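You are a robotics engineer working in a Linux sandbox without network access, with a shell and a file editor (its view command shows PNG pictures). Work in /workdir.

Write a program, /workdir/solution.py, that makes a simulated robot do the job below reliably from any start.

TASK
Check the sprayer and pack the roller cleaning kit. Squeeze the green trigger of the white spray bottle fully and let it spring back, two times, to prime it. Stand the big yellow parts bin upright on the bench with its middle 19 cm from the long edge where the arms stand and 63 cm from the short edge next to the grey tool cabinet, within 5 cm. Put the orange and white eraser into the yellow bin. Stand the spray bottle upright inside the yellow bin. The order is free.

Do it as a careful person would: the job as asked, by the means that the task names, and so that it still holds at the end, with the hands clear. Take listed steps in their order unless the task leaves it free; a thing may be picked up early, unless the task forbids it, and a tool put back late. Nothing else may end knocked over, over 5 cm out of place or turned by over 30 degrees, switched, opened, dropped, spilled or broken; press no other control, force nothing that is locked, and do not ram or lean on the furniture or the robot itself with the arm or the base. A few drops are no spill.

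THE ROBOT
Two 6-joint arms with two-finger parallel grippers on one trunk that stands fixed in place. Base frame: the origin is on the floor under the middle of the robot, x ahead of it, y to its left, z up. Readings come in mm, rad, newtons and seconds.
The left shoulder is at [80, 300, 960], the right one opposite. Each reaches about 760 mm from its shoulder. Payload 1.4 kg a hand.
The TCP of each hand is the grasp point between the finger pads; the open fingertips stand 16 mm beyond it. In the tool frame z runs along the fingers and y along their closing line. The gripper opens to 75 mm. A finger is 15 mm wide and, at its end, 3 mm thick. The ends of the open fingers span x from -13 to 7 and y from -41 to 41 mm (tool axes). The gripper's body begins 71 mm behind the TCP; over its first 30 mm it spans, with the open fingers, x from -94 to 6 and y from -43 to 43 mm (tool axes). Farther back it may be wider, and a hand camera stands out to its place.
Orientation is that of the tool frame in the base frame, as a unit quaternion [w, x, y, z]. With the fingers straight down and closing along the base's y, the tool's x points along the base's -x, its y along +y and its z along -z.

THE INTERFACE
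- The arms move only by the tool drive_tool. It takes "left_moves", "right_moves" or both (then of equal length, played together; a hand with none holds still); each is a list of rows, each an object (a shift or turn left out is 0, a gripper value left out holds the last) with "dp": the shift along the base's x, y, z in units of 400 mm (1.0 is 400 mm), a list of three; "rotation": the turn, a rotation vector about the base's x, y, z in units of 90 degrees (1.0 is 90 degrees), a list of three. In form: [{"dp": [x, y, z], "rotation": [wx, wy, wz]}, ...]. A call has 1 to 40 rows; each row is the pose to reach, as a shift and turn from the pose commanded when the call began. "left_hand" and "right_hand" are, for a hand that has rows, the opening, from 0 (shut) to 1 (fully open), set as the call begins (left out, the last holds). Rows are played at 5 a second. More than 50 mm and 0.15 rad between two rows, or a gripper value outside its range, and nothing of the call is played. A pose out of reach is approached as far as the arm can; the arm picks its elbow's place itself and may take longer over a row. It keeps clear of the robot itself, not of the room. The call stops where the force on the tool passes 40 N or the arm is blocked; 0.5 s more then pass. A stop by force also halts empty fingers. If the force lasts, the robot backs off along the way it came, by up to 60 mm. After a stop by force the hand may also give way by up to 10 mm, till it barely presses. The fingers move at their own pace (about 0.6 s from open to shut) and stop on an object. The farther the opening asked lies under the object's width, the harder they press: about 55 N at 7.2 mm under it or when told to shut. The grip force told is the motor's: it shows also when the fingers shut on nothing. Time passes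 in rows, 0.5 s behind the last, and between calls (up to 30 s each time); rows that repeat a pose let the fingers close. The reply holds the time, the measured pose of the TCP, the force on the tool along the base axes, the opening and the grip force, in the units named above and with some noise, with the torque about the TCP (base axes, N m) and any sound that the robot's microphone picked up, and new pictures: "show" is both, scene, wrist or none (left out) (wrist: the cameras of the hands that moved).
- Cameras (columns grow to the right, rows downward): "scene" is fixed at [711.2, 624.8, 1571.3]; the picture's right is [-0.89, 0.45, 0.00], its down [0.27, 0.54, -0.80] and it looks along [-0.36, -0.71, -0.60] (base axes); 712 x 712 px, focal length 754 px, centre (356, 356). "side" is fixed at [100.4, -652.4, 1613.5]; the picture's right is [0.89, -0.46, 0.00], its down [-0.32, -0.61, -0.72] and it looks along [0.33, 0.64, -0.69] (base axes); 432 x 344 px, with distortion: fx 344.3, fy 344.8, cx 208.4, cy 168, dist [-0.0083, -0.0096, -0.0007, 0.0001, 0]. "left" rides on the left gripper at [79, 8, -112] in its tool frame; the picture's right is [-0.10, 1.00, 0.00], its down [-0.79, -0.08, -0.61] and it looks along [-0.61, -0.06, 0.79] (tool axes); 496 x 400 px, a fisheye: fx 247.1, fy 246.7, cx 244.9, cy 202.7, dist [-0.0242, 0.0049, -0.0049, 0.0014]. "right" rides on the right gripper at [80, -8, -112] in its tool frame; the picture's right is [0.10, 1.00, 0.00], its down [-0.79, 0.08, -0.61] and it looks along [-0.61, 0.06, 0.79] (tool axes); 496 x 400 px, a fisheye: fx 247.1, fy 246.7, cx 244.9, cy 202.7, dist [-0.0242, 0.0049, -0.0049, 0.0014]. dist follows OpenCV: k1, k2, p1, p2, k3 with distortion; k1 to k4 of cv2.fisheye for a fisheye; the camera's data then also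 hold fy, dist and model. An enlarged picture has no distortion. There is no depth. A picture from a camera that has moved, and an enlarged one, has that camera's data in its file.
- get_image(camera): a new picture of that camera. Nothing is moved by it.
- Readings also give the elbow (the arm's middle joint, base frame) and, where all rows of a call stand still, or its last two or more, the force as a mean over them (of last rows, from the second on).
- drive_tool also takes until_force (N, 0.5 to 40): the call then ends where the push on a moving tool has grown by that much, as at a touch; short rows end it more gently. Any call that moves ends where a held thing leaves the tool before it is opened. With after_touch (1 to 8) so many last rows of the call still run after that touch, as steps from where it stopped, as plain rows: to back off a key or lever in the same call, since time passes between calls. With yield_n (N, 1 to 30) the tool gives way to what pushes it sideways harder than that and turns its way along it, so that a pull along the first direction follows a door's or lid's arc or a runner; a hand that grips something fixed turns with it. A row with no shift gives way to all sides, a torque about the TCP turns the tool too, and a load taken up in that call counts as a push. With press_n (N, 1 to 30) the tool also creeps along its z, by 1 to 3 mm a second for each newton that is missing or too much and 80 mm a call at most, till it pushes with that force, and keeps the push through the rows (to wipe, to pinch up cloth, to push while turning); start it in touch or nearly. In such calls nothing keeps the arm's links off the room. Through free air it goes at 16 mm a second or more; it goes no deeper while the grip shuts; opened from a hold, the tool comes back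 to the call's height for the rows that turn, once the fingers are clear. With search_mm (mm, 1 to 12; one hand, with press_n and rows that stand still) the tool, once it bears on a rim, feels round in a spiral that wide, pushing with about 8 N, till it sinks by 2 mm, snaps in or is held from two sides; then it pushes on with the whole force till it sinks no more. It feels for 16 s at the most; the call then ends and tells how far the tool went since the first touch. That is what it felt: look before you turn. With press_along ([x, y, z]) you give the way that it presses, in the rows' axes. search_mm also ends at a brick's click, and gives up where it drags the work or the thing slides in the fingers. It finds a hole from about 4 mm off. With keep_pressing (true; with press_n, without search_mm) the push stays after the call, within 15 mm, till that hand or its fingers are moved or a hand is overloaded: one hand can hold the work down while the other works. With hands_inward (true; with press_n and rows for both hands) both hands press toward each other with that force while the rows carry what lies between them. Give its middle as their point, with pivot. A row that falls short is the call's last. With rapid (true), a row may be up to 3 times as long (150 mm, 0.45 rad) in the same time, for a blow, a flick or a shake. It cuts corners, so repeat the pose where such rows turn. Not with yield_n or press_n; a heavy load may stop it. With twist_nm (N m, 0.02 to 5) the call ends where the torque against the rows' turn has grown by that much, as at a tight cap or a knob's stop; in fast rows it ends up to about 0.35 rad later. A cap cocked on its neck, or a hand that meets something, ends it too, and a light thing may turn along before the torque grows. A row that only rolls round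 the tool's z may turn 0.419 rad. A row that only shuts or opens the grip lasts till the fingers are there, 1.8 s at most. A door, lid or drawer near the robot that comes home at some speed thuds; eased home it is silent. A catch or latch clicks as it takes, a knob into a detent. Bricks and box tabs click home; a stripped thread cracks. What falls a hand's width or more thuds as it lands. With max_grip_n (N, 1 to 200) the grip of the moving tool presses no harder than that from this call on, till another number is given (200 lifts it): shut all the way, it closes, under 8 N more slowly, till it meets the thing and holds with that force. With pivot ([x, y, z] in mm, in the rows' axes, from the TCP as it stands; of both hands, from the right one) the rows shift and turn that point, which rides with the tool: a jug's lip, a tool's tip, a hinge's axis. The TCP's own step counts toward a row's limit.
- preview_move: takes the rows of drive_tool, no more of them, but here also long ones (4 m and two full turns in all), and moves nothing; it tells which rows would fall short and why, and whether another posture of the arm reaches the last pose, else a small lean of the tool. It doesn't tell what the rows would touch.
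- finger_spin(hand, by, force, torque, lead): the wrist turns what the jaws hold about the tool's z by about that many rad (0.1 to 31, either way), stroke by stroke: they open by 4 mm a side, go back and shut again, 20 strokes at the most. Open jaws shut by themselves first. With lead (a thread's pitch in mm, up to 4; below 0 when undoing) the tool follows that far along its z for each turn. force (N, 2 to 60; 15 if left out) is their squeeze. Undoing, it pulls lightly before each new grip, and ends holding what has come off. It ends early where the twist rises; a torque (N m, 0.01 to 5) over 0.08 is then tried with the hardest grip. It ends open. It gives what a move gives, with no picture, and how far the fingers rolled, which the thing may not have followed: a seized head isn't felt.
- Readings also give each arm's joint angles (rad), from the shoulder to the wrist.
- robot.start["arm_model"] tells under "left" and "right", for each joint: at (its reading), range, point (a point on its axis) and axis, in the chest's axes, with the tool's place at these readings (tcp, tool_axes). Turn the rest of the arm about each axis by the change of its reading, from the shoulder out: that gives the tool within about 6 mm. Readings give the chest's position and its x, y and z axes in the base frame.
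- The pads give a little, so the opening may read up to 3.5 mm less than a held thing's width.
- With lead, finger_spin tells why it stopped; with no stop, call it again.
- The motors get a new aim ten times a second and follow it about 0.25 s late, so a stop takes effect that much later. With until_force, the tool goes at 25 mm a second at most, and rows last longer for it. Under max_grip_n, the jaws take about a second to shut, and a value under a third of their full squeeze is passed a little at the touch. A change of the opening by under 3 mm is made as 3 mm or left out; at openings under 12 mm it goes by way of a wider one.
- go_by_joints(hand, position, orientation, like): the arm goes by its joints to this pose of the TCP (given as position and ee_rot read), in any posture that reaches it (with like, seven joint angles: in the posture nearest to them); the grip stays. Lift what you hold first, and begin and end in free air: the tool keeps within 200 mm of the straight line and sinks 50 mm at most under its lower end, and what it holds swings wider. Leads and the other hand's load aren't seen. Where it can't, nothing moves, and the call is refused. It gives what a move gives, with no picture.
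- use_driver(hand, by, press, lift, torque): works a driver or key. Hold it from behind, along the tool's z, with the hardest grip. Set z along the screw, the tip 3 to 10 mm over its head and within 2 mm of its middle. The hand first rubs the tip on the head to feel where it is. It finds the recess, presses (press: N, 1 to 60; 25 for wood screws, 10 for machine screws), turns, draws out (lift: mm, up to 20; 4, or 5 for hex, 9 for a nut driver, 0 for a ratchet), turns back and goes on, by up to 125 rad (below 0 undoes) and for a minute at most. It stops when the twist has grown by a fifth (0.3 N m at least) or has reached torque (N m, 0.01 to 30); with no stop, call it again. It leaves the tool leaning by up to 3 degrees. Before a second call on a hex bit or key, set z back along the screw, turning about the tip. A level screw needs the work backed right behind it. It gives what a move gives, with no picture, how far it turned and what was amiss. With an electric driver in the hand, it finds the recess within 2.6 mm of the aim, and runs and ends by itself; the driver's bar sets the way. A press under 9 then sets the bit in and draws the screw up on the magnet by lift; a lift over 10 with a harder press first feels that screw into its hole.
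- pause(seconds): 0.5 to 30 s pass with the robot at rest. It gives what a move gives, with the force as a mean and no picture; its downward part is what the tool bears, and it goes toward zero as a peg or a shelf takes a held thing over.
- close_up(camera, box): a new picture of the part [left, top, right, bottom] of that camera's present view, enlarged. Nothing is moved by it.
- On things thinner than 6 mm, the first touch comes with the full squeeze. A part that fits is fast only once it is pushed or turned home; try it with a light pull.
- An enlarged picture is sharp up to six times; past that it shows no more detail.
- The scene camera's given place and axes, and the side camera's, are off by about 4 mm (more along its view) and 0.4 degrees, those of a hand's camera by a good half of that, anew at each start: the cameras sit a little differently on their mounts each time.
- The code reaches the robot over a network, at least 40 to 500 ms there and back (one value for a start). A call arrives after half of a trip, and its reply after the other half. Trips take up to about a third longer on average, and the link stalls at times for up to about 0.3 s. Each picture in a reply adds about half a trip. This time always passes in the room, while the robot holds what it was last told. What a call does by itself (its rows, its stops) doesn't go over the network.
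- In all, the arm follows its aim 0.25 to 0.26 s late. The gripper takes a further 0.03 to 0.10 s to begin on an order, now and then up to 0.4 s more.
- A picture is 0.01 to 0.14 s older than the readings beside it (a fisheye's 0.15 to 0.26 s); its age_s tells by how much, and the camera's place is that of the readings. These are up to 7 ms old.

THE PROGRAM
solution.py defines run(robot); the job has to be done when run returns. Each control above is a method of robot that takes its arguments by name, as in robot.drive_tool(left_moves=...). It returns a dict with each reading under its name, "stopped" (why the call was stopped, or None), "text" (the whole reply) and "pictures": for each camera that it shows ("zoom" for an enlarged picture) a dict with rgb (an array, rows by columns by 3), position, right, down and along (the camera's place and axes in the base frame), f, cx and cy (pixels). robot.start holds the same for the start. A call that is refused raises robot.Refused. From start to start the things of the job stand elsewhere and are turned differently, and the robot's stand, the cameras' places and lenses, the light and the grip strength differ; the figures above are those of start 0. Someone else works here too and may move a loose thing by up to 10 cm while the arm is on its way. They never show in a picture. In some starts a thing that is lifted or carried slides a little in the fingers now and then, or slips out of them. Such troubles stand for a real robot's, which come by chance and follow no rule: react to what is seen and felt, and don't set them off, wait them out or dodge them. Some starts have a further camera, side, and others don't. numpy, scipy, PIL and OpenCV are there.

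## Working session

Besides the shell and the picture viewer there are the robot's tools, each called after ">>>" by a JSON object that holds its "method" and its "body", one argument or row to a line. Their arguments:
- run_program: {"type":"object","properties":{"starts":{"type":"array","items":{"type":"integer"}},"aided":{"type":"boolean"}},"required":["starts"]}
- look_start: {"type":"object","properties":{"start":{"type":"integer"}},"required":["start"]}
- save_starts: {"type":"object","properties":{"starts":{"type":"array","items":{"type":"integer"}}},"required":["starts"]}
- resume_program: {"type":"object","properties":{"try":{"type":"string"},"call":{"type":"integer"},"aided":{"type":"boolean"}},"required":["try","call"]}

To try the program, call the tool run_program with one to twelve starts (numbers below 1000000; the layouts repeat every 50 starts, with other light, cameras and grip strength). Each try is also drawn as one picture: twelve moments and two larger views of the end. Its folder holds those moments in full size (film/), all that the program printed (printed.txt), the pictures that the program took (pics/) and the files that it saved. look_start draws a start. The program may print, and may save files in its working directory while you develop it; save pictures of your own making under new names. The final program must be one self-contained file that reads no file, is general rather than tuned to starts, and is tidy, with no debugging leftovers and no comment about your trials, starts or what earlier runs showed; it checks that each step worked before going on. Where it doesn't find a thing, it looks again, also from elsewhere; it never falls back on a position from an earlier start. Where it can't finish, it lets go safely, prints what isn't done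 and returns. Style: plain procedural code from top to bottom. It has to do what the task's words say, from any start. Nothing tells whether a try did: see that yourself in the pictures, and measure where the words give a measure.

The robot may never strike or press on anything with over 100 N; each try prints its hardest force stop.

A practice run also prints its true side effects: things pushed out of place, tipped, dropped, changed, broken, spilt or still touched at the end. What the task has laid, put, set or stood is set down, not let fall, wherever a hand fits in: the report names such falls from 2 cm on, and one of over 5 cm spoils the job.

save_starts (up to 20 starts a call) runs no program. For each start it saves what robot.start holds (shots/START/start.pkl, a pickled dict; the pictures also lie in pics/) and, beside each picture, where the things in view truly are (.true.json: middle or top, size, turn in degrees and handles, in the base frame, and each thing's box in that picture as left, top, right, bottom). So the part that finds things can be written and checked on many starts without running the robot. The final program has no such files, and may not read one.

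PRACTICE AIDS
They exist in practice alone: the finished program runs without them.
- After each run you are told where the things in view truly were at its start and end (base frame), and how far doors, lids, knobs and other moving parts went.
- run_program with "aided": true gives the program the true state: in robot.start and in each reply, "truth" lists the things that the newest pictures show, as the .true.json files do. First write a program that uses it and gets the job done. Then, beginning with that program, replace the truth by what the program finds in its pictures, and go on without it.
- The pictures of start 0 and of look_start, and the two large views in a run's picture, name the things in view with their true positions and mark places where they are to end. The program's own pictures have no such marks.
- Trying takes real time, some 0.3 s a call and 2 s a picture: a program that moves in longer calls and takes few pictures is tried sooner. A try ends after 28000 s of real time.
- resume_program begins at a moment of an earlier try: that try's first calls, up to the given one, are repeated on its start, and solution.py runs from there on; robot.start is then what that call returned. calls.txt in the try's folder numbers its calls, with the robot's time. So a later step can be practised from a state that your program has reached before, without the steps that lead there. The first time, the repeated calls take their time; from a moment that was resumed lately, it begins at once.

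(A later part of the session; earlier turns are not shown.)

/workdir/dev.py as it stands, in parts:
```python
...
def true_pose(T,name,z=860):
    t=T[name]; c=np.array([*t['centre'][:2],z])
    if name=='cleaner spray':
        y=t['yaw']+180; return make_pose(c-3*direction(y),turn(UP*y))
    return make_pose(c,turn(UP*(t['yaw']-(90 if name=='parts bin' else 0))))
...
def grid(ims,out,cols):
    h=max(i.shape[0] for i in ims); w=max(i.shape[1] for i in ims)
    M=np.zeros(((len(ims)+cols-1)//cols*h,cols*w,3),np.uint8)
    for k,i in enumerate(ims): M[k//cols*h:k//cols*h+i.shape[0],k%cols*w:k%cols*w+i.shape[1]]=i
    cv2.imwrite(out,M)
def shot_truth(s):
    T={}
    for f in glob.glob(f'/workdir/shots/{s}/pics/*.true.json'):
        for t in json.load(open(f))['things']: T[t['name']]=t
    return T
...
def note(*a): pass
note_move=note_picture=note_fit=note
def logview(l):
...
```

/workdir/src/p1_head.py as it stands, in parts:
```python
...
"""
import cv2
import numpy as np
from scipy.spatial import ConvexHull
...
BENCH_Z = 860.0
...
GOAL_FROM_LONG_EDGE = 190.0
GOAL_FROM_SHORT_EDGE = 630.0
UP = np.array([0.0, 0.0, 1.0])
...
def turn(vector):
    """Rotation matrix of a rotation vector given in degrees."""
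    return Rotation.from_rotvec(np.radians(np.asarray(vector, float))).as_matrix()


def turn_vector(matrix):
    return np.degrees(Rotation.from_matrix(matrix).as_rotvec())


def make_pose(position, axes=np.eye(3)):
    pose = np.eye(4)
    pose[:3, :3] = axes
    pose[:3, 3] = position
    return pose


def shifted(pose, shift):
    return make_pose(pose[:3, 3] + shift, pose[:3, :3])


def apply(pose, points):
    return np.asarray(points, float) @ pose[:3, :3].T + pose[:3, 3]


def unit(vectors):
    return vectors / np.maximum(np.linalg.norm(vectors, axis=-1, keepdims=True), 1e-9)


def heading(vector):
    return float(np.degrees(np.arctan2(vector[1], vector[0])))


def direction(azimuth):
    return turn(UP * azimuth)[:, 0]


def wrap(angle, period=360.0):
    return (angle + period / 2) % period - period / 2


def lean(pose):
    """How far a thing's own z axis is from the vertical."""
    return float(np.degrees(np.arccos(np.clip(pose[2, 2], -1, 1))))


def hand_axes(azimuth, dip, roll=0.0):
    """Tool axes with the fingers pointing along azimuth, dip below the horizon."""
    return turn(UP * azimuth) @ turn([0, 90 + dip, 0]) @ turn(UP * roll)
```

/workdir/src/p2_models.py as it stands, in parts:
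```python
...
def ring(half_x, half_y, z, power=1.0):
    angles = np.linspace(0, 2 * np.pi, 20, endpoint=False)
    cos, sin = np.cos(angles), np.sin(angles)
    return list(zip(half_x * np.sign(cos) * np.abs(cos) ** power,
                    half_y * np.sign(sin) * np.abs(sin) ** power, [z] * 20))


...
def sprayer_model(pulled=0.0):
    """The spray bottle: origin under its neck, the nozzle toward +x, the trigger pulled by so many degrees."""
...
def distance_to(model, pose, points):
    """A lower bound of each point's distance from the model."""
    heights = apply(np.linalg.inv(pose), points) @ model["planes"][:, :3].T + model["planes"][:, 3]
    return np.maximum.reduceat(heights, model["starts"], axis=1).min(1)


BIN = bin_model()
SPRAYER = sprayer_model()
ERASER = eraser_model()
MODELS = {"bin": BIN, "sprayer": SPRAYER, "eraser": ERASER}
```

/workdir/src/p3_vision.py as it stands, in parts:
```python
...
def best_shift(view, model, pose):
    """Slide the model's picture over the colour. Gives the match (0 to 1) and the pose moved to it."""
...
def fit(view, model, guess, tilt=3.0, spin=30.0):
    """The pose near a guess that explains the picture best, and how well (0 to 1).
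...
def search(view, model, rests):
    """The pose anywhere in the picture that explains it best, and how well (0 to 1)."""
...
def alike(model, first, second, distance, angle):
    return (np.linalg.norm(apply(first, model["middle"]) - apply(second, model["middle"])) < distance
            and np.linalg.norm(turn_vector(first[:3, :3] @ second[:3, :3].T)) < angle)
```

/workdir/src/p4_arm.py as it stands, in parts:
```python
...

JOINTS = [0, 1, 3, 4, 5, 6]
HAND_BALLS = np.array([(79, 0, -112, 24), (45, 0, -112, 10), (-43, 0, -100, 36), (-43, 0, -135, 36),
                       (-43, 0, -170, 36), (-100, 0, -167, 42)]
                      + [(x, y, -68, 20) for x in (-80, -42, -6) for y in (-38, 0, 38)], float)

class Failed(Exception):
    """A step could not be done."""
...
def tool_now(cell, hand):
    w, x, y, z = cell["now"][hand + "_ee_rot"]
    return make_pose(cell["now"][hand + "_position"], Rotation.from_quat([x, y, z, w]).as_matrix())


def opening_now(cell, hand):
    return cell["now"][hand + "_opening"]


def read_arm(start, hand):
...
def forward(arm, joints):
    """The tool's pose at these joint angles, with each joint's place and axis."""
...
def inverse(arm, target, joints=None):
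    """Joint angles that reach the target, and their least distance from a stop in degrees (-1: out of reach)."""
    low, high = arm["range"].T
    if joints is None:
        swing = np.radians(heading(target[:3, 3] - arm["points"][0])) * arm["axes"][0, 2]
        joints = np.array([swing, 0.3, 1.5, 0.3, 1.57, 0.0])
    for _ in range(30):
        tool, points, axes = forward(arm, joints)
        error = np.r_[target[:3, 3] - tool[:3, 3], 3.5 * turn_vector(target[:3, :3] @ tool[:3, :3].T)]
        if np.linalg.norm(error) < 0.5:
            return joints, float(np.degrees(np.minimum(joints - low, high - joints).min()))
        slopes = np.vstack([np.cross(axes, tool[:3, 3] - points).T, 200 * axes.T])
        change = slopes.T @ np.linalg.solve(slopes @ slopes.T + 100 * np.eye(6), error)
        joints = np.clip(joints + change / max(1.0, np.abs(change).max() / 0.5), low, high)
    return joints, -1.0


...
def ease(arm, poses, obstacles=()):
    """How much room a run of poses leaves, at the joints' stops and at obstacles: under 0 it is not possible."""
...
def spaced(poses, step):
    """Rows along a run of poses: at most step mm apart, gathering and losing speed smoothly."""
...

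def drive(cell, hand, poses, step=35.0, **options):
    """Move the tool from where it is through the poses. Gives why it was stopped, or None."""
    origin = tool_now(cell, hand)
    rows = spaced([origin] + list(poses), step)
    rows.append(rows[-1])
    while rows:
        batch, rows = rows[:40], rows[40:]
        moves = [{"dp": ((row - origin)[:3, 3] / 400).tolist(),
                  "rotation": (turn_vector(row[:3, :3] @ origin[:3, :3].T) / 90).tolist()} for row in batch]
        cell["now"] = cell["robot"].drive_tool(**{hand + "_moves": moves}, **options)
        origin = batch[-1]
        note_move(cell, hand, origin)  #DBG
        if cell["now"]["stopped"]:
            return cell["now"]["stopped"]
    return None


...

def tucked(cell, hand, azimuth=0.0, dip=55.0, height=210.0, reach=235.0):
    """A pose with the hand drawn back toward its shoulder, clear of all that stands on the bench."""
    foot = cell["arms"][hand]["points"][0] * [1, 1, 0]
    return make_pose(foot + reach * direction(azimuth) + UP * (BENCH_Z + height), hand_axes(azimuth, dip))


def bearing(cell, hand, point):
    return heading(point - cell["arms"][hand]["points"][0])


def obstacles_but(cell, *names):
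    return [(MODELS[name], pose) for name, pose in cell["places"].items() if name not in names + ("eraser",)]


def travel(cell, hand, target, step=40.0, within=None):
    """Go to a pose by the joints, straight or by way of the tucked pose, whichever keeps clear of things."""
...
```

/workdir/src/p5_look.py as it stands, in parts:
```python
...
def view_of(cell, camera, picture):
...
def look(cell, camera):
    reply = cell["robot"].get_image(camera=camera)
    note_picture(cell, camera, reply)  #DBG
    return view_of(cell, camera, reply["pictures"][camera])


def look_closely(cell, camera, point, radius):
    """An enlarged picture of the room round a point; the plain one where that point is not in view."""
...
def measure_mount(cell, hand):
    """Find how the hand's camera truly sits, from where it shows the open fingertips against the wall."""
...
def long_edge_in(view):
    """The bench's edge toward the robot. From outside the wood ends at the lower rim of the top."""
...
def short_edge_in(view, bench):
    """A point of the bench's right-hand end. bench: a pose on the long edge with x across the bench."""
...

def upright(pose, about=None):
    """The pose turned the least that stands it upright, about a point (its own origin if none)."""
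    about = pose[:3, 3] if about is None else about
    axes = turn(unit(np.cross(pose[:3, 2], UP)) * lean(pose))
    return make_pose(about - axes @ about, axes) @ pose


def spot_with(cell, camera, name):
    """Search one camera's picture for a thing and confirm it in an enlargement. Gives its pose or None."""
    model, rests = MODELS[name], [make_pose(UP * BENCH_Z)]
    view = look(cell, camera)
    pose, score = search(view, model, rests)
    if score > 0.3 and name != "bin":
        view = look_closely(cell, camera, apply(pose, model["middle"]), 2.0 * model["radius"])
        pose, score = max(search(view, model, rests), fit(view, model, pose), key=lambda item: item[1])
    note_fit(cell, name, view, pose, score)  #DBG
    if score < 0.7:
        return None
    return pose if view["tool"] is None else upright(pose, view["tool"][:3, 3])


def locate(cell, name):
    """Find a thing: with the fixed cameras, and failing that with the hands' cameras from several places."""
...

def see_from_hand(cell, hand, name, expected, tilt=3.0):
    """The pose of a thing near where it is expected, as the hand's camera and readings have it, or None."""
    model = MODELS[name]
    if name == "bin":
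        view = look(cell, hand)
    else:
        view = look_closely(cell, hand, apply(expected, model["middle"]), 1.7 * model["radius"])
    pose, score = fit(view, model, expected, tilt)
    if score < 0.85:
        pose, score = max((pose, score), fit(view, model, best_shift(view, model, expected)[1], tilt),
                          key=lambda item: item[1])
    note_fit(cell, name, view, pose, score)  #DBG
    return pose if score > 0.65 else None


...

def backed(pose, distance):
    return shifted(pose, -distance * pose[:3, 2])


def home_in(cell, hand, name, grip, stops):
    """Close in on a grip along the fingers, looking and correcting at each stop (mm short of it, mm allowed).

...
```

View /workdir/v/g.png

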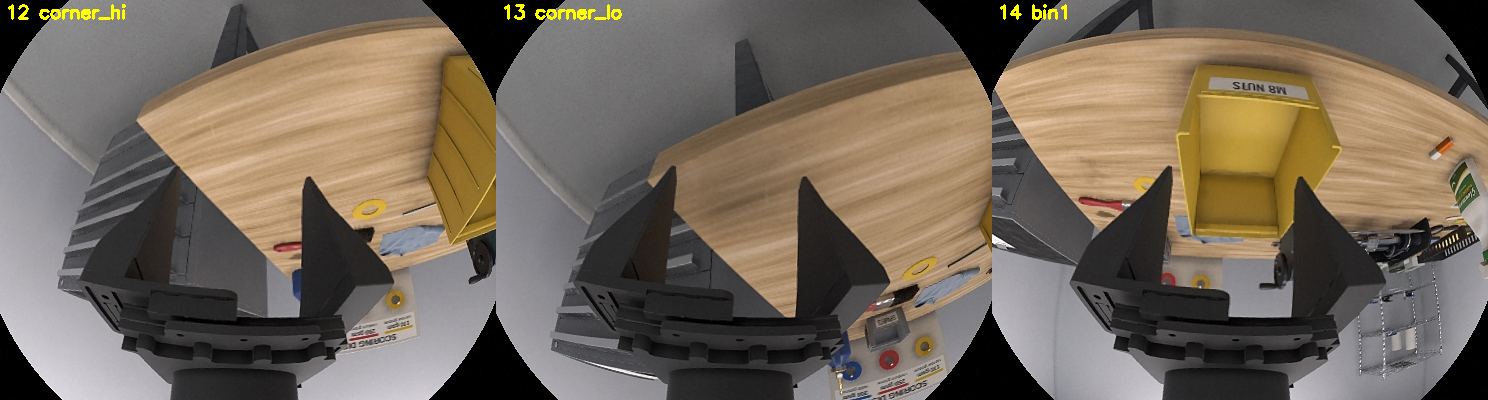

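```bash
cd /workdir && cp -r src src_old1 && python3 - <<'E'
s=open('src/p4_arm.py').read()
s=s.replace('''JOINTS = [0, 1, 3, 4, 5, 6]
''','''JOINTS = [0, 1, 3, 4, 5, 6]
STIFFNESS_NM = np.array([80.0, 80.0, 80.0, 10.0, 10.0, 10.0])
DROOP = 3.0
''')
s=s.replace('''    """Joint angles that reach the target, and their least distance from a stop in degrees (-1: out of reach)."""''',
'''    """Joint angles that reach the target, and the room left: degrees to a stop or mm to full stretch (-1: none)."""''')
s=s.replace('''            return joints, float(np.degrees(np.minimum(joints - low, high - joints).min()))
''','''            upper, lower, span = np.linalg.norm(points[[2, 3, 3]] - points[[1, 2, 1]], axis=1)
            return joints, min(np.degrees(np.minimum(joints - low, high - joints).min()), upper + lower - span)
''')
a=s.index('def drive(')
s=s[:a]+'''def braced(arm, pose, load_n):
    """The pose to command so that the soft arm holds this pose under a load."""
    if load_n == 0:
        return pose
    joints = inverse(arm, pose)[0]
    tool, points, axes = forward(arm, joints)
    torques = np.cross(axes, tool[:3, 3] - points)[:, 2] * load_n / 1000
    return forward(arm, joints + torques / STIFFNESS_NM)[0] @ np.linalg.inv(tool) @ pose


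def play(cell, hand, rows, loads_n):
    """Play rows, each braced for its load. Raises Failed if the robot stops short."""
    arm = cell["arms"][hand]
    origin = braced(arm, tool_now(cell, hand), cell["loads"][hand])
    goal = rows[-1]  #DBG
    rows = [braced(arm, row, load) for row, load in zip(rows, loads_n)]
    rows.append(rows[-1])
    cell["loads"][hand] = loads_n[-1]
    while rows:
        batch, rows = rows[:40], rows[40:]
        moves = [{"dp": ((row - origin)[:3, 3] / 400).tolist(),
                  "rotation": (turn_vector(row[:3, :3] @ origin[:3, :3].T) / 90).tolist()} for row in batch]
        cell["now"] = cell["robot"].drive_tool(**{hand + "_moves": moves})
        origin = batch[-1]
        note_move(cell, hand, goal, moves[-1])  #DBG
        if cell["now"]["stopped"]:
            cell["loads"][hand] = 0.0
            raise Failed(f"the {hand} arm was {cell['now']['stopped']}")


def go(cell, hand, poses, step=35.0, within=None):
    """Move the tool through the poses; with within, correct until the readings are that near to the last."""
    for _ in range(6 if within else 1):
        rows = spaced([tool_now(cell, hand)] + list(poses), step)
        play(cell, hand, rows, [cell["loads"][hand]] * len(rows))
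        poses = poses[-1:]
        if within and near(tool_now(cell, hand), poses[0], within):
            break


def bear(cell, hand, load_n):
    """Take up a load, or hand it over to what is under it, without moving."""
    play(cell, hand, [tool_now(cell, hand)] * 8, np.linspace(cell["loads"][hand], load_n, 9)[1:])


def set_fingers(cell, hand, opening, rows=5):
    """Open or shut the fingers with the arm at rest. Gives the opening that they come to."""
    cell["now"] = cell["robot"].drive_tool(**{hand + "_moves": [{"dp": [0, 0, 0]}] * rows,
                                              hand + "_hand": opening / 75})
    note_move(cell, hand, None, None)  #DBG
    return opening_now(cell, hand)


'''+s[s.index('def tucked('):]
s=s.replace('''def bearing(''','''def tuck(cell, hand):
    travel(cell, hand, tucked(cell, hand, bearing(cell, hand, cell["goal"][:3, 3])))


def bearing(''')
open('src/p4_arm.py','w').write(s)

s=open('src/p1_head.py').read()
s=s.replace('''def apply(''','''def backed(pose, distance):
    """A tool pose drawn back along its fingers."""
    return shifted(pose, -distance * pose[:3, 2])


def apply(''')
s=s.replace('''def hand_axes(''','''def upright(pose, about):
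    """The pose turned about a point by the least that stands it upright."""
    axes = turn(unit(np.cross(pose[:3, 2], UP)) * lean(pose))
    return make_pose(about - axes @ about, axes) @ pose


def level_gap(first, second):
    return float(np.linalg.norm((first - second)[:2, 3]))


def near(first, second, allowed):
    """Whether two poses are within so many mm, and as many degrees less a third."""
    return (np.linalg.norm((first - second)[:3, 3]) < allowed
            and np.linalg.norm(turn_vector(first[:3, :3] @ second[:3, :3].T)) < allowed / 1.5)


def hand_axes(''')
open('src/p1_head.py','w').write(s)

s=open('src/p5_look.py').read()
a=s.index('def upright('); b=s.index('def spot_with')
s=s[:a]+s[b:]
a=s.index('def see_from_hand')
s=s[:a]+'''def see_from_hand(cell, hand, name, expected, tilt=3.0, reach=60.0):
    """The pose of a thing near where it is expected, as the hand's camera and readings have it."""
    model, spin = MODELS[name], 4.0 if name == "sprayer" else 15.0
    if name == "bin":
        view = look(cell, hand)
    else:
        view = look_closely(cell, hand, apply(expected, model["middle"]), 1.7 * model["radius"] + 0.3 * reach)
    pose, score = fit(view, model, expected, tilt, spin)
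    if score < 0.85:
        pose, score = max((pose, score), fit(view, model, best_shift(view, model, expected)[1], tilt, spin),
                          key=lambda item: item[1])
    note_fit(cell, name, view, pose, score)  #DBG
    if score < 0.68 or not alike(model, pose, expected, reach, 20):
        raise Failed(f"the {name} is not where it was seen")
    return pose


def aim(tool, seen, grip):
    """The readings at which the tool stands at grip (a pose in the thing's frame), the thing being upright.

    A thing that seems to lean shows how the hand is turned against its readings; the way to it is turned back.
    """
    return make_pose((upright(seen, tool[:3, 3]) @ grip)[:3, 3], (seen @ grip)[:3, :3])


def home_in(cell, hand, name, grip, stops):
    """Close in on a grip along the fingers, looking and correcting at each stop (mm short of it, mm allowed).

    Gives the readings at which the tool will be at the grip, and notes where the thing stands.
    """
    tool = tool_now(cell, hand)
    seen = see_from_hand(cell, hand, name, cell["places"][name])
    for short, allowed in stops:
        waiting = backed(grip, short)
        for _ in range(3):
            target = aim(tool, seen, waiting)
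            note('  home_in', short, 'off', (np.linalg.inv(tool) @ target)[:3, 3], turn_vector((np.linalg.inv(tool) @ target)[:3, :3]))  #DBG
            if near(tool, target, allowed):
                break
            go(cell, hand, [target], 18, allowed)
            tool = tool_now(cell, hand)
            seen = see_from_hand(cell, hand, name, target @ np.linalg.inv(waiting), 1.0, 25)
    cell["places"][name] = upright(seen, tool[:3, 3])
    return aim(tool, seen, grip)
'''
open('src/p5_look.py','w').write(s)

open('src/p6_steps.py','w').write('''
# ---------------------------------------------------------------- taking and setting down

def easiest(cell, hand, name, grips, back):
    """The first of the grips that leaves ample room, else the one that leaves most; and that room."""
    pose, best = cell["places"][name], (None, -np.inf)
    for grip in grips:
        room = ease(cell["arms"][hand], [backed(pose @ grip, back), pose @ grip], obstacles_but(cell, name))
        best = max(best, (grip, room), key=lambda item: item[1])
        if room > 15:
            break
    note('easiest', name, best[1], None if best[0] is None else (best[0][:3, 3], best[0][:3, 2]))  #DBG
    return best


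def reach_for(cell, hand, name, grip, opening, stops):
    """Bring the open fingers round a thing."""
    travel(cell, hand, backed(cell["places"][name] @ grip, stops[0][0]))
    set_fingers(cell, hand, opening)
    target = home_in(cell, hand, name, grip, stops)
    cell["engaged"][hand] = True
    go(cell, hand, [target], 12, stops[-1][1] * 0.6)


def take(cell, hand, name, opening, widths, load_n):
    """Shut the fingers on a thing and lift it a little. Gives the readings at which it stood."""
    width = set_fingers(cell, hand, 0)
    if not widths[0] < width < widths[1]:
        set_fingers(cell, hand, opening)
        raise Failed(f"the fingers did not close on the {name}")
    stood = tool_now(cell, hand)
    cell["holds"][hand] = {"name": name, "widths": widths, "opening": opening, "way back": [stood]}
    if load_n:
        bear(cell, hand, load_n)
    carry(cell, hand, [shifted(stood, LIFT * UP)], 10, 8)
    return stood


def holding(cell, hand):
    hold = cell["holds"][hand]
    return hold is not None and hold["widths"][0] < opening_now(cell, hand) < hold["widths"][1]


def carry(cell, hand, poses, step=20.0, within=None):
    hold = cell["holds"][hand]
    go(cell, hand, poses, step, within)
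    hold["way back"] = list(poses[::-1]) + hold["way back"]
    if not holding(cell, hand):
        raise Failed(f"the {hold['name']} slipped from the fingers")


def set_down(cell, hand, rest):
    """Lower the held thing to where it rests at these readings, hand its weight over and let go."""
    loaded = cell["loads"][hand] > 0
    go(cell, hand, [shifted(rest, 4 * UP)], 10, 4)
    if loaded:
        bear(cell, hand, 0.0)
    else:
        go(cell, hand, [shifted(rest, -3 * UP)], 5)
    note_rest(cell, hand, rest)  #DBG
    set_fingers(cell, hand, cell["holds"][hand]["opening"])
    cell["holds"][hand] = None


def withdraw(cell, hand, distance=90.0):
    go(cell, hand, [backed(tool_now(cell, hand), distance)], 18)
    cell["engaged"][hand] = False


def turned_along(arm, stood, before, after):
    """The readings that keep a held thing upright when it goes from one resting pose to another.

    The hand droops in the arm's plane, so its readings have to allow for that plane's turn.
    """
    moved = after @ np.linalg.inv(before) @ stood
    droops = [turn(DROOP * forward(arm, inverse(arm, pose)[0])[2][3]) for pose in (stood, moved)]
    axes = droops[1].T @ moved[:3, :3] @ stood[:3, :3].T @ droops[0] @ stood[:3, :3]
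    return make_pose(moved[:3, 3], axes)


def on_bench(pose):
    return make_pose([pose[0, 3], pose[1, 3], BENCH_Z], turn(UP * heading(pose[:3, 0])))


# ---------------------------------------------------------------- the bench

def find_long_edge(cell):
    """A pose on the long edge with x across the bench, from all the first pictures."""
    points = []
    for camera, picture in cell["robot"].start["pictures"].items():
        view = view_of(cell, camera, picture)
        line = long_edge_in(view)
        if line is not None:
            places = [view["tool"][:3, 3]] if camera in cell["arms"] else [line[0] + 200 * side * line[1] for side in (-1, 1)]
            points += [line[0] + line[1] * ((place - line[0]) @ line[1]) for place in places]
    while len(points) >= 2:
        x, y, _ = np.array(points).T
        slope, offset = np.polyfit(y, x, 1)
        misses = np.abs(x - offset - slope * y)
        if misses.max() < 12:
            return make_pose([offset, 0, BENCH_Z], turn(UP * heading([1, -slope])))
        points.pop(misses.argmax())
    raise Failed("the bench's long edge was not found")


def find_goal(cell):
    """Look at the bench's right-hand end with the right hand, from afar and from near, and measure from there."""
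    bench, end = cell["bench"], None
    for along in (-480, -600, -700):
        travel(cell, "right", bench @ make_pose([10, along, 180], hand_axes(-30, 70)))
        end = short_edge_in(look(cell, "right"), bench)
        if end is not None:
            break
    if end is not None:
        along = apply(np.linalg.inv(bench), end)[1]
        note('short edge, far look', end)  #DBG
        travel(cell, "right", bench @ make_pose([40, along + 60, 90], hand_axes(-30, 75)))
        end = short_edge_in(look(cell, "right"), bench)
    if end is None:
        raise Failed("the bench's short edge was not found")
    along = apply(np.linalg.inv(bench), end)[1]
    cell["goal"] = bench @ make_pose([GOAL_FROM_LONG_EDGE, along + GOAL_FROM_SHORT_EDGE, 0])
    note('short edge', end, 'GOAL', cell['goal'][:3, 3])  #DBG
    tuck(cell, "right")


# ---------------------------------------------------------------- the sprayer

def sprayer_grip(azimuth, along, height):
    """A level grip in the sprayer's frame, with the fingertips a little past its neck."""
    return backed(make_pose([along, 0, height], hand_axes(azimuth, 0)), 6)


TRIGGER_GRIPS = [sprayer_grip(azimuth, 14.5, 200) for azimuth in (90, -90)]
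SIDE_GRIPS = [sprayer_grip(azimuth, 0, 200) for azimuth in (90, -90)]
END_GRIPS = [sprayer_grip(azimuth, 0, 206) for azimuth in (0, 180)]
SPRAYER_STOPS = [(90, 15), (35, 4)]
COLLAR_WIDTHS = (28, 37)
SPRAYER_WEIGHT_N = 6.5
LIFT = 32.0


def working_room(cell, pose):
    """How freely the left hand can both squeeze the sprayer and take it lengthwise, with the other work clear."""
    arm, obstacles = cell["arms"]["left"], obstacles_but(cell, "sprayer")
    rooms = [max(ease(arm, [backed(pose @ grip, SPRAYER_STOPS[0][0]), pose @ grip], obstacles) for grip in grips)
             for grips in (TRIGGER_GRIPS, END_GRIPS)]
    return min(*rooms, (level_gap(pose, cell["places"]["eraser"]) - 150) / 3, (level_gap(pose, cell["goal"]) - 380) / 3)


def take_sprayer(cell, grip):
    opening = 52 if abs(grip[1, 2]) > 0.5 else 68
    reach_for(cell, "left", "sprayer", grip, opening, SPRAYER_STOPS)
    return take(cell, "left", "sprayer", opening, COLLAR_WIDTHS, SPRAYER_WEIGHT_N)


def leave_sprayer(cell, grip):
    """Draw the open hand away from the standing sprayer, by the way that it is seen to stand."""
    tool = tool_now(cell, "left")
    seen = see_from_hand(cell, "left", "sprayer", tool @ np.linalg.inv(grip), 3.0, 40)
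    cell["places"]["sprayer"] = on_bench(upright(seen, tool[:3, 3]))
    go(cell, "left", [aim(tool, seen, backed(grip, short)) for short in (15, SPRAYER_STOPS[0][0])], 14)
    cell["engaged"]["left"] = False


def park_sprayer(cell):
    """Stand the sprayer aside, turned so that the left hand can reach both its trigger and its collar."""
    arm, before = cell["arms"]["left"], on_bench(cell["places"]["sprayer"])
    grip, room = easiest(cell, "left", "sprayer", END_GRIPS + SIDE_GRIPS, SPRAYER_STOPS[0][0])
    if room < 0:
        raise Failed("the sprayer's collar is out of reach")
    wrist = inverse(arm, before @ grip)[0][4]
    options = []
    for across, along, swing in itertools.product((140, 195), (420, 490, 560), (-45, 45)):
        spot = apply(cell["bench"], [across, along, 0])
        after = make_pose(spot, turn(UP * (bearing(cell, "left", spot) + swing - heading(grip[:3, 2]))))
        twist = abs(inverse(arm, after @ grip)[0][4] - wrist)
        options.append((min(working_room(cell, after), 12) - 2 * twist - level_gap(after, before) / 200, after))
    after = max(options, key=lambda option: option[0])[1]
    note('park at', after[:3, 3], heading(after[:3, 0]), [round(o[0]) for o in options])  #DBG
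    stood = take_sprayer(cell, grip)
    rest = turned_along(arm, stood, on_bench(cell["places"]["sprayer"]), after)
    carry(cell, "left", [shifted(rest, LIFT * UP)], 16)
    set_down(cell, "left", rest)
    leave_sprayer(cell, grip)


def trigger_pulled(cell, grip):
    """How far the trigger is pulled, in degrees, from the left hand's picture."""
    pose = tool_now(cell, "left") @ np.linalg.inv(grip)
    view = look_closely(cell, "left", apply(pose, SPRAYER["middle"]), 1.7 * SPRAYER["radius"])
    scores = {pulled: fit(view, sprayer_model(pulled), pose, 2.0, 3.0)[1] for pulled in (0, 10, 20)}
    note('trigger', [round(float(f), 2) for f in scores.values()], _ST.get('cleaner spray trigger', {}).get('now'))  #DBG
    return max(scores, key=scores.get)


def prime_sprayer(cell):
    """Pinch trigger and collar together, to the stop, and let the trigger spring back, twice in all."""
    if working_room(cell, cell["places"]["sprayer"]) < 8:
        park_sprayer(cell)
    grip, room = easiest(cell, "left", "sprayer", TRIGGER_GRIPS, SPRAYER_STOPS[0][0])
    if room < 0:
        raise Failed("the trigger is out of reach")
    reach_for(cell, "left", "sprayer", grip, 75, SPRAYER_STOPS)
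    while cell["squeezes"] < SQUEEZES:
        width = set_fingers(cell, "left", 0, 7)
        clicked = "click" in str(cell["now"].get("heard"))
        full = clicked or (45 < width < 54 and trigger_pulled(cell, grip) == 20)
        trigger_pulled(cell, grip)  #DBG
        set_fingers(cell, "left", 75, 7)
        if not full:
            raise Failed("the trigger was not pulled fully")
        cell["squeezes"] += 1
        if trigger_pulled(cell, grip) > 0:
            raise Failed("the trigger has not sprung back")
    leave_sprayer(cell, grip)


# ---------------------------------------------------------------- the bin

WALL_GRIPS = [make_pose([along, side * 72.8, 114], hand_axes(azimuth, dip))
              for along in (0, -58, 58) for dip in (85, 72, 58, 103) for side in (-1, 1) for azimuth in (0, 180)]
BIN_STOPS = [(85, 10)]
WALL_WIDTHS = (0.3, 9)
BIN_WEIGHT_N = 3.0


def eraser_grip(azimuth, dip, slant=0.0):
    """A grip across the eraser, a little past its middle, with the fingertips just over the bench."""
    axes = turn(UP * azimuth) @ turn([slant, 0, 0]) @ hand_axes(0, dip)
    depth = max(-(axes @ [x, y, 16])[2] for x in (-6, 7) for y in (-20, 20))
    return make_pose(8 * direction(azimuth) + UP * (depth + 1.5), axes)


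def eraser_lay(dip):
    """The tool's pose in the bin's frame when it lays the eraser down behind the low front."""
    return make_pose([68, 6, 3], turn(UP * 180)) @ eraser_grip(0, dip)


def sprayer_way(spot):
    """The tool's poses in the bin's frame from outside the low front to the sprayer's standing on a spot."""
    rest = make_pose([spot[0], spot[1], 3], turn(UP * 180)) @ END_GRIPS[0]
    return [shifted(rest, [205 - spot[0], -spot[1], 100]), shifted(rest, 100 * UP), rest]


def packing_room(cell, pose):
    """How freely the left hand can pack the bin at this pose."""
    arm, walls = cell["arms"]["left"], [(BIN, pose)]
    return min(ease(arm, [pose @ step for step in sprayer_way((-38, -10))]),
               max(ease(arm, [pose @ backed(eraser_lay(dip), short) for short in (170, 0)]) for dip in LAY_DIPS))


LAY_DIPS = (70, 65, 60, 55)


def bin_way(before, after, twist):
    """Poses of the bin from one place to another, turning by twist degrees on the way."""
    return [make_pose(before[:3, 3] + part * (after - before)[:3, 3], turn(UP * part * twist) @ before[:3, :3])
            for part in np.linspace(0, 1, 7)]


def plan_bin_move(cell):
    """A grip and a way that bring the bin to its goal with the low front toward the left arm, or a stage nearer."""
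    arm, before = cell["arms"]["right"], on_bench(cell["places"]["bin"])
    facing = bearing(cell, "left", cell["goal"][:3, 3]) + 180
    spot = cell["goal"][:3, 3] + 8 * direction(facing)
    ends = [make_pose(spot, turn(UP * (facing + swing))) for swing in (0, 12, -12, 24, -24, 36)]
    ends = [(end, packing_room(cell, end)) for end in ends]

    def rooms(pose):
        return np.array([ease(arm, [pose @ grip, shifted(pose @ grip, LIFT * UP), backed(pose @ grip, 60)])
                         - 0.1 * index for index, grip in enumerate(WALL_GRIPS)])

    def best_way(first, first_rooms, last, last_rooms):
        short = wrap(heading(last[:3, 0]) - heading(first[:3, 0]))
        both, best = np.minimum(first_rooms, last_rooms), (-np.inf, None, None)
        for index in np.argsort(-both)[:4]:
            for twist in (short, short - 360 * np.sign(short)):
                if both[index] > max(best[0], -1) and abs(twist) < 200:
                    way = bin_way(first, last, twist)
                    room = ease(arm, [shifted(pose @ WALL_GRIPS[index], LIFT * UP) for pose in way])
                    best = max(best, (min(room, both[index]), WALL_GRIPS[index], way), key=lambda item: item[0])
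        return best

    here = rooms(before)
    ends = [(end, rooms(end), room) for end, room in ends if room > 0]
    plans = []
    for end, there, room in ends:
        plan = best_way(before, here, end, there)
        plans.append((min(plan[0], room, 12) - 0.01 * len(plans), *plan[1:]))
    if max([plan[0] for plan in plans], default=-1) < 6:
        for yaw in range(0, 360, 45):
            stage = make_pose(apply(cell["goal"], [-50, -150, 0]), turn(UP * yaw))
            midway = rooms(stage)
            plan = best_way(before, here, stage, midway)
            if plan[0] > 0:
                onward = max([min(best_way(stage, midway, end, there)[0], room) for end, there, room in ends], default=-1)
                plans.append((min(plan[0], onward, 12) - 3, *plan[1:]))
    room, grip, way = max(plans, key=lambda plan: plan[0], default=(-1, None, None))
    note('bin plan', [round(float(p[0]), 1) for p in plans], grip is not None and (grip[:3, 3], grip[:3, 2], way[-1][:3, 3], heading(way[0][:3, 0]), heading(way[-1][:3, 0])))  #DBG
    if room < -2:
        raise Failed("no way was found to move the bin")
    return grip, way


def bin_is_placed(cell):
    pose = on_bench(cell["places"]["bin"])
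    return level_gap(pose, cell["goal"]) < 30 and packing_room(cell, pose) > 0


def move_bin(cell):
    """Take the bin by a side wall with the right hand, carry it to its goal or a stage nearer, and look at it."""
    grip, way = plan_bin_move(cell)
    reach_for(cell, "right", "bin", grip, 50, BIN_STOPS)
    before = on_bench(cell["places"]["bin"])
    stood = take(cell, "right", "bin", 30, WALL_WIDTHS, BIN_WEIGHT_N)
    twist = wrap(heading(way[1][:3, 0]) - heading(way[0][:3, 0])) * (len(way) - 1)
    twist += wrap(heading(way[0][:3, 0]) - heading(before[:3, 0]))
    rests = [turned_along(cell["arms"]["right"], stood, before, pose) for pose in bin_way(before, way[-1], twist)]
    carry(cell, "right", [shifted(rest, LIFT * UP) for rest in rests[1:]], 20)
    set_down(cell, "right", rests[-1])
    withdraw(cell, "right", 70)
    seen = see_from_hand(cell, "right", "bin", way[-1])
    cell["places"]["bin"] = on_bench(upright(seen, tool_now(cell, "right")[:3, 3]))
    tuck(cell, "right")
    cell["watched"] = see_from_hand(cell, "right", "bin", cell["places"]["bin"])


def place_bin(cell):
    for _ in range(4):
        if bin_is_placed(cell):
            return
        move_bin(cell)
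    raise Failed("the bin could not be stood at its place")


def check_bin_unmoved(cell):
    """The resting right hand keeps the placed bin in view."""
    see_from_hand(cell, "right", "bin", cell["watched"], 0.5, 12)


# ---------------------------------------------------------------- packing

ERASER_GRIPS = [eraser_grip(azimuth, dip, slant) for slant in (0, 15, -15, 28, -28)
                for dip in (68, 80, 55, 92) for azimuth in (0, 180)]
ERASER_STOPS = [(80, 15), (30, 4)]
ERASER_WIDTHS = (17, 27)


def inspect_bin(cell):
    """Look into the bin with the left hand. Gives the eraser's pose in the bin's frame, or None."""
    pose = on_bench(cell["places"]["bin"])
    travel(cell, "left", pose @ backed(eraser_lay(60), 170))
    about = tool_now(cell, "left")[:3, 3]
    seen = see_from_hand(cell, "left", "bin", pose)
    cell["places"]["bin"] = on_bench(upright(seen, about))
    view = look_closely(cell, "left", apply(seen, [30, 0, 0]), 130)
    eraser, score = search(view, ERASER, [make_pose(UP * apply(seen, [60, 0, 3])[2])])
    note_fit(cell, 'eraser', view, eraser, score)  #DBG
    if score < 0.6:
        return None
    inside = np.linalg.inv(seen) @ eraser
    note('eraser in bin frame', inside[:3, 3], heading(inside[:3, 0]))  #DBG
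    return inside if abs(inside[0, 3]) < 105 and abs(inside[1, 3]) < 65 else None


def pack_eraser(cell):
    """Pick the eraser up, which also clears the bin's place; place the bin; lay the eraser in it."""
    arm = cell["arms"]["left"]
    grip, room = easiest(cell, "left", "eraser", ERASER_GRIPS, ERASER_STOPS[0][0])
    if room < 0:
        raise Failed("the eraser is out of reach")
    reach_for(cell, "left", "eraser", grip, 50, ERASER_STOPS)
    stood = take(cell, "left", "eraser", 36, ERASER_WIDTHS, 0.0)
    spot = apply(cell["goal"], [-110, 320, 0])
    aside = make_pose(spot, turn(UP * (bearing(cell, "left", spot) - 20))) @ eraser_grip(0, 68)
    carry(cell, "left", [shifted(aside, LIFT * UP)])
    cell["holds"]["left"]["way back"] = [shifted(aside, LIFT * UP), aside]
    place_bin(cell)
    pose = on_bench(cell["places"]["bin"])
    cell["places"]["bin"] = pose
    lay, _ = easiest(cell, "left", "bin", [eraser_lay(dip) for dip in LAY_DIPS], 170)
    over = backed(pose @ lay, 170)
    carry(cell, "left", [make_pose([*aside[:2, 3], over[2, 3]], aside[:3, :3]), over], 28)
    rest = home_in(cell, "left", "bin", lay, [(170, 20), (90, 6)])
    set_down(cell, "left", rest)
    withdraw(cell, "left", 170)


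def free_spot(eraser):
    """Where in the bin the sprayer stands farthest from the eraser and the walls."""
    foot = np.array(ring(52, 29, 6, 0.8))
    spots = list(itertools.product(range(-50, 20, 4), range(-32, 33, 4)))
    gaps = [min(distance_to(ERASER, eraser, foot + [x, y, 0]).min() - 4, x + 56, 0.7 * (38 - abs(y))) for x, y in spots]
    note('free spot', spots[int(np.argmax(gaps))], max(gaps))  #DBG
    return spots[int(np.argmax(gaps))]


def pack_sprayer(cell):
    """Take the sprayer lengthwise, bring it in over the low front and stand it behind the eraser."""
    arm = cell["arms"]["left"]
    eraser = inspect_bin(cell)
    if eraser is None:
        raise Failed("the eraser is not in the bin")
    grip, room = easiest(cell, "left", "sprayer", END_GRIPS, SPRAYER_STOPS[0][0])
    if room < 0:
        raise Failed("the sprayer's collar is out of reach")
    stood = take_sprayer(cell, grip)
    before = on_bench(cell["places"]["sprayer"])
    outside, over, rest = (turned_along(arm, stood, before, cell["places"]["bin"] @ step @ np.linalg.inv(grip))
                           for step in sprayer_way(free_spot(eraser)))
    carry(cell, "left", [shifted(outside, (LIFT - 100) * UP)], 18)
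    check_bin_unmoved(cell)
    carry(cell, "left", [outside], 14, 6)
    note_look(cell)  #DBG
    carry(cell, "left", [over], 14, 5)
    note_look(cell)  #DBG
    set_down(cell, "left", rest)
    leave_sprayer(cell, grip)


SQUEEZES = 2


def run(robot):
    try:
        run2(robot)
    finally:
        note_end()


def run2(robot):
    start = robot.start
    hands = ("left", "right")
    cell = {"robot": robot, "now": start, "places": {}, "squeezes": 0,
            "arms": {hand: read_arm(start, hand) for hand in hands},
            "mounts": {hand: np.zeros(3) for hand in hands}, "loads": dict.fromkeys(hands, 0.0),
            "holds": dict.fromkeys(hands), "engaged": dict.fromkeys(hands, False),
            "fixed cameras": [camera for camera in ("scene", "side") if camera in start["pictures"]]}
    cell["first_tools"] = {hand: tool_now(cell, hand) for hand in cell["arms"]}
    cell["bench"] = find_long_edge(cell)
    for hand in cell["arms"]:
        tool = tool_now(cell, hand)
        risen = make_pose([tool[0, 3] - 35, tool[1, 3], max(tool[2, 3], BENCH_Z + 150)], tool[:3, :3])
        go(cell, hand, [risen, tucked(cell, hand)])
    go(cell, "left", [tucked(cell, "left", 0, -10)])
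    measure_mount(cell, "left")
    go(cell, "left", [tucked(cell, "left")])
    for name in MODELS:
        locate(cell, name)
    find_goal(cell)
    prime_sprayer(cell)
    pack_eraser(cell)
    pack_sprayer(cell)
    inspect_bin(cell)
    note_look(cell)  #DBG
''')
s=open('src/p1_head.py').read()
s=s.replace('import cv2\n','import itertools\n\nimport cv2\n')
open('src/p1_head.py','w').write(s)
E
cat > src/dbg.py <<'E'

import pickle as _pk, time as _tm
_LOG=[]; _ST={}; _MV=[]
np.set_printoptions(precision=1,suppress=True,linewidth=250)
def note(*a):
    with open('dbg.txt','a') as f: print(*a,file=f)
def _truth(r):
    for t in r.get('truth') or []: _ST[t['name']]=t
def _slim(r): return {k:v for k,v in r.items() if k not in('pictures','truth','arm_model','text')}
def note_move(cell,hand,target,move):
    r=cell['now']; _truth(r); tool=tool_now(cell,hand)
    _MV.append(dict(hand=hand,r=_slim(r),move=move,target=target,load=cell['loads'][hand]))
    e='' if target is None else 'err %s %s'%((tool-target)[:3,3],turn_vector(tool[:3,:3]@target[:3,:3].T))
    note('    t%.0f'%r['time_s'],hand[0],tool[:3,3].round(),e,'F',r[hand+'_contact_force'],'op',r[hand+'_opening'],r['stopped'] or '',r.get('heard') or '')
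def note_picture(cell,camera,reply):
    _truth(reply); pic=list(reply['pictures'].values())[0]
    _LOG.append(dict(name=camera,pic=pic,truth=dict(_ST),seen=[t['name'] for t in reply.get('truth') or []],r=_slim(cell['now']),mounts=dict(cell['mounts']),fits=[],loads=dict(cell['loads'])))
_N={'bin':'parts bin','sprayer':'cleaner spray','eraser':'eraser'}
def _ts(name):
    t=_ST.get(_N[name])
    return 'T %s y%s t%s z%s'%([int(c) for c in t['centre'][:2]],t.get('yaw'),t.get('tilt'),t.get('foot_top_z')[0]) if t else ''
def note_fit(cell,name,view,pose,score):
    _LOG[-1]['fits'].append((name,pose,score))
    if pose is None: note('  #%d'%(len(_LOG)-1),_LOG[-1]['name'],name,'none',_ts(name)); return
    u=pose if view['tool'] is None or lean(pose)>25 else upright(pose,view['tool'][:3,3])
    note('  #%d'%(len(_LOG)-1),_LOG[-1]['name'],name,u[:3,3],'y%.0f'%heading(pose[:3,0]),'lean',pose[:2,2]*57.3,'s %.2f'%score,_ts(name))
def note_look(cell):
    if not _ST: return
    look(cell,'right'); note('  #%d'%(len(_LOG)-1),'look',*[n+' '+_ts(n) for n in _N])
def note_rest(cell,hand,rest):
    if not _ST: return
    look(cell,hand); note('  #%d'%(len(_LOG)-1),'REST',(tool_now(cell,hand)-rest)[:3,3],_ts(cell['holds'][hand]['name']))
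def note_end():
    _pk.dump(_LOG,open('log.pkl','wb')); _pk.dump(_MV,open('moves.pkl','wb'))
E
sed -i 's/^note_move=note_picture=note_fit=note/note_move=note_picture=note_fit=note_look=note_rest=note/' dev.py
cat > t10.py <<'E'
from dev import *
import time
def mkcell(s):
    start=pickle.load(open(f'shots/{s}/start.pkl','rb')); T=shot_truth(s)
    class R: pass
    R.start=start; hands=('left','right')
    cell={"robot":R,"now":start,"arms":{h:read_arm(start,h) for h in hands},"mounts":{h:np.zeros(3) for h in hands}}
    k=[n for n in T if 'strip' in n][0]; sx,sy=(T[k].get('centre') or T[k]['top'])[:2]
    cell['goal']=make_pose([sx+60,sy-220,860]); cell['edge']=sx-130; cell['bench']=make_pose([sx-130,0,860])
    cell['places']={'bin':true_pose(T,'parts bin'),'sprayer':true_pose(T,'cleaner spray'),'eraser':true_pose(T,'eraser')}
    return cell
if __name__=='__main__':
  import dev
  for s in range(20):
    cell=mkcell(s); b=find_long_edge(cell); t=time.time()
    out='%2d edge %4.1f %4.1f'%(s,b[0,3]-cell['edge'],heading(b[:3,0]))
    out+=' spr %.0f work %.0f'%(easiest(cell,'left','sprayer',END_GRIPS+SIDE_GRIPS,90)[1],working_room(cell,cell['places']['sprayer']))
    cell['places'].pop('sprayer')
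    g,r=easiest(cell,'left','eraser',ERASER_GRIPS,80); out+=' eraser %.0f #%d'%(r,[i for i,x in enumerate(ERASER_GRIPS) if x is g][0])
    for k in range(3):
        if bin_is_placed(cell): break
        msg=[]; dev.note=lambda *a: msg.append(a)
        g,way=plan_bin_move(cell); cell['places']['bin']=way[-1]
        out+=' | bin %s g%d %.0f>%.0f'%(max(msg[-1][1]),[i for i,x in enumerate(WALL_GRIPS) if x is g][0],heading(way[0][:3,0]),heading(way[-1][:3,0]))
    print(out,'pack %.0f'%packing_room(cell,way[-1]),'lay',[round(ease(cell['arms']['left'],[way[-1]@backed(eraser_lay(d),sh) for sh in (170,0)])) for d in LAY_DIPS],'%.1fs'%(time.time()-t))
E
python3 t10.py
```

```text
 0 edge  2.8 -0.4 spr 33 work -17 eraser 35 #1 | bin -1.6 g25 -88>-180 | bin 12.0 g11 -180>153 pack 39 lay [-1, 15, 28, 39] 5.7s
 1 edge  7.6 -0.6 spr 47 work -8 eraser 35 #1 | bin 12.0 g43 -180>168 pack 27 lay [-1, -1, 10, 27] 1.9s
 2 edge  7.9  0.5 spr 42 work -7 eraser 30 #0 | bin -1.9 g27 92>135 | bin 12.0 g11 135>153 pack 19 lay [-1, -1, -1, 19] 5.1s
 3 edge  3.5 -0.2 spr 46 work -1 eraser 37 #1 | bin 12.0 g43 -179>168 pack 27 lay [-1, -1, 10, 27] 1.9sTraceback (most recent call last):
  File "/workdir/t10.py", line 23, in <module>
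    g,way=plan_bin_move(cell); cell['places']['bin']=way[-1]
          ~~~~~~~~~~~~~^^^^^^
  File "/workdir/src/p6_steps.py", line 302, in plan_bin_move
    raise Failed("no way was found to move the bin")
dev.Failed: no way was found to move the bin
```

```bash
cd /workdir && cat > t11.py <<'E'
from t10 import *
cell=mkcell(0); arm=cell['arms']['right']
for dip in (90,85,80,70,60,50,40):
    out='dip %d:'%dip
    for z in (20,60,90,115,150,180,220):
        rs=[]
        for r in range(300,760,5):
            j,sl=inverse(arm,make_pose([80-20+20+r,-300,860+z],hand_axes(0,dip)))
            if sl>3: rs.append(r)
        out+='  z%d %s'%(z,(rs[0],rs[-1]) if rs else None)
    print(out)
j,sl=inverse(arm,make_pose([80+440,-300,860+115],hand_axes(0,90))); print(j*57.3,sl)
E
python3 t11.py
```

```text
dip 90:  z20 (300, 435)  z60 (300, 410)  z90 (300, 385)  z115 (300, 355)  z150 None  z180 None  z220 None
dip 85:  z20 (300, 460)  z60 (300, 440)  z90 (300, 420)  z115 (300, 395)  z150 (300, 345)  z180 None  z220 None
dip 80:  z20 (300, 480)  z60 (300, 465)  z90 (300, 450)  z115 (300, 430)  z150 (300, 390)  z180 (300, 340)  z220 None
dip 70:  z20 (300, 525)  z60 (300, 510)  z90 (300, 495)  z115 (300, 485)  z150 (300, 460)  z180 (300, 435)  z220 (300, 370)
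dip 60:  z20 (300, 570)  z60 (300, 555)  z90 (300, 545)  z115 (300, 530)  z150 (300, 510)  z180 (300, 490)  z220 (300, 455)
dip 50:  z20 (300, 615)  z60 (300, 600)  z90 (300, 590)  z115 (300, 580)  z150 (300, 560)  z180 (300, 540)  z220 (300, 510)
dip 40:  z20 (300, 655)  z60 (300, 645)  z90 (300, 635)  z115 (300, 625)  z150 (300, 610)  z180 (300, 590)  z220 (300, 565)
[ 0.  66.8  2.  88.  90.   0. ] -1.0
```

```bash
cd /workdir && python3 - <<'E'
import json,glob,cv2,numpy as np
from dev import grid
ims=[]
for s in (0,1,6,7,8,14):
    for f in sorted(glob.glob(f'runs/003_start{s}/pics/*zoom.png')):
        im=cv2.imread(f); b,g,r=im.astype(float).transpose(2,0,1)+6
        fr=((g/b>1.8)&(r/g<1.5)&(r/g>1)).mean()
        if fr>0.15: ims.append(cv2.resize(im,(560,560*im.shape[0]//im.shape[1]))); print(f,round(fr,2))
grid(ims[:6],'v/g.png',3)
E
```

```text
runs/003_start0/pics/002_zoom.png 0.3
runs/003_start6/pics/003_zoom.png 0.37
runs/003_start7/pics/003_zoom.png 0.38
runs/003_start8/pics/003_zoom.png 0.34
runs/003_start14/pics/002_zoom.png 0.37
```

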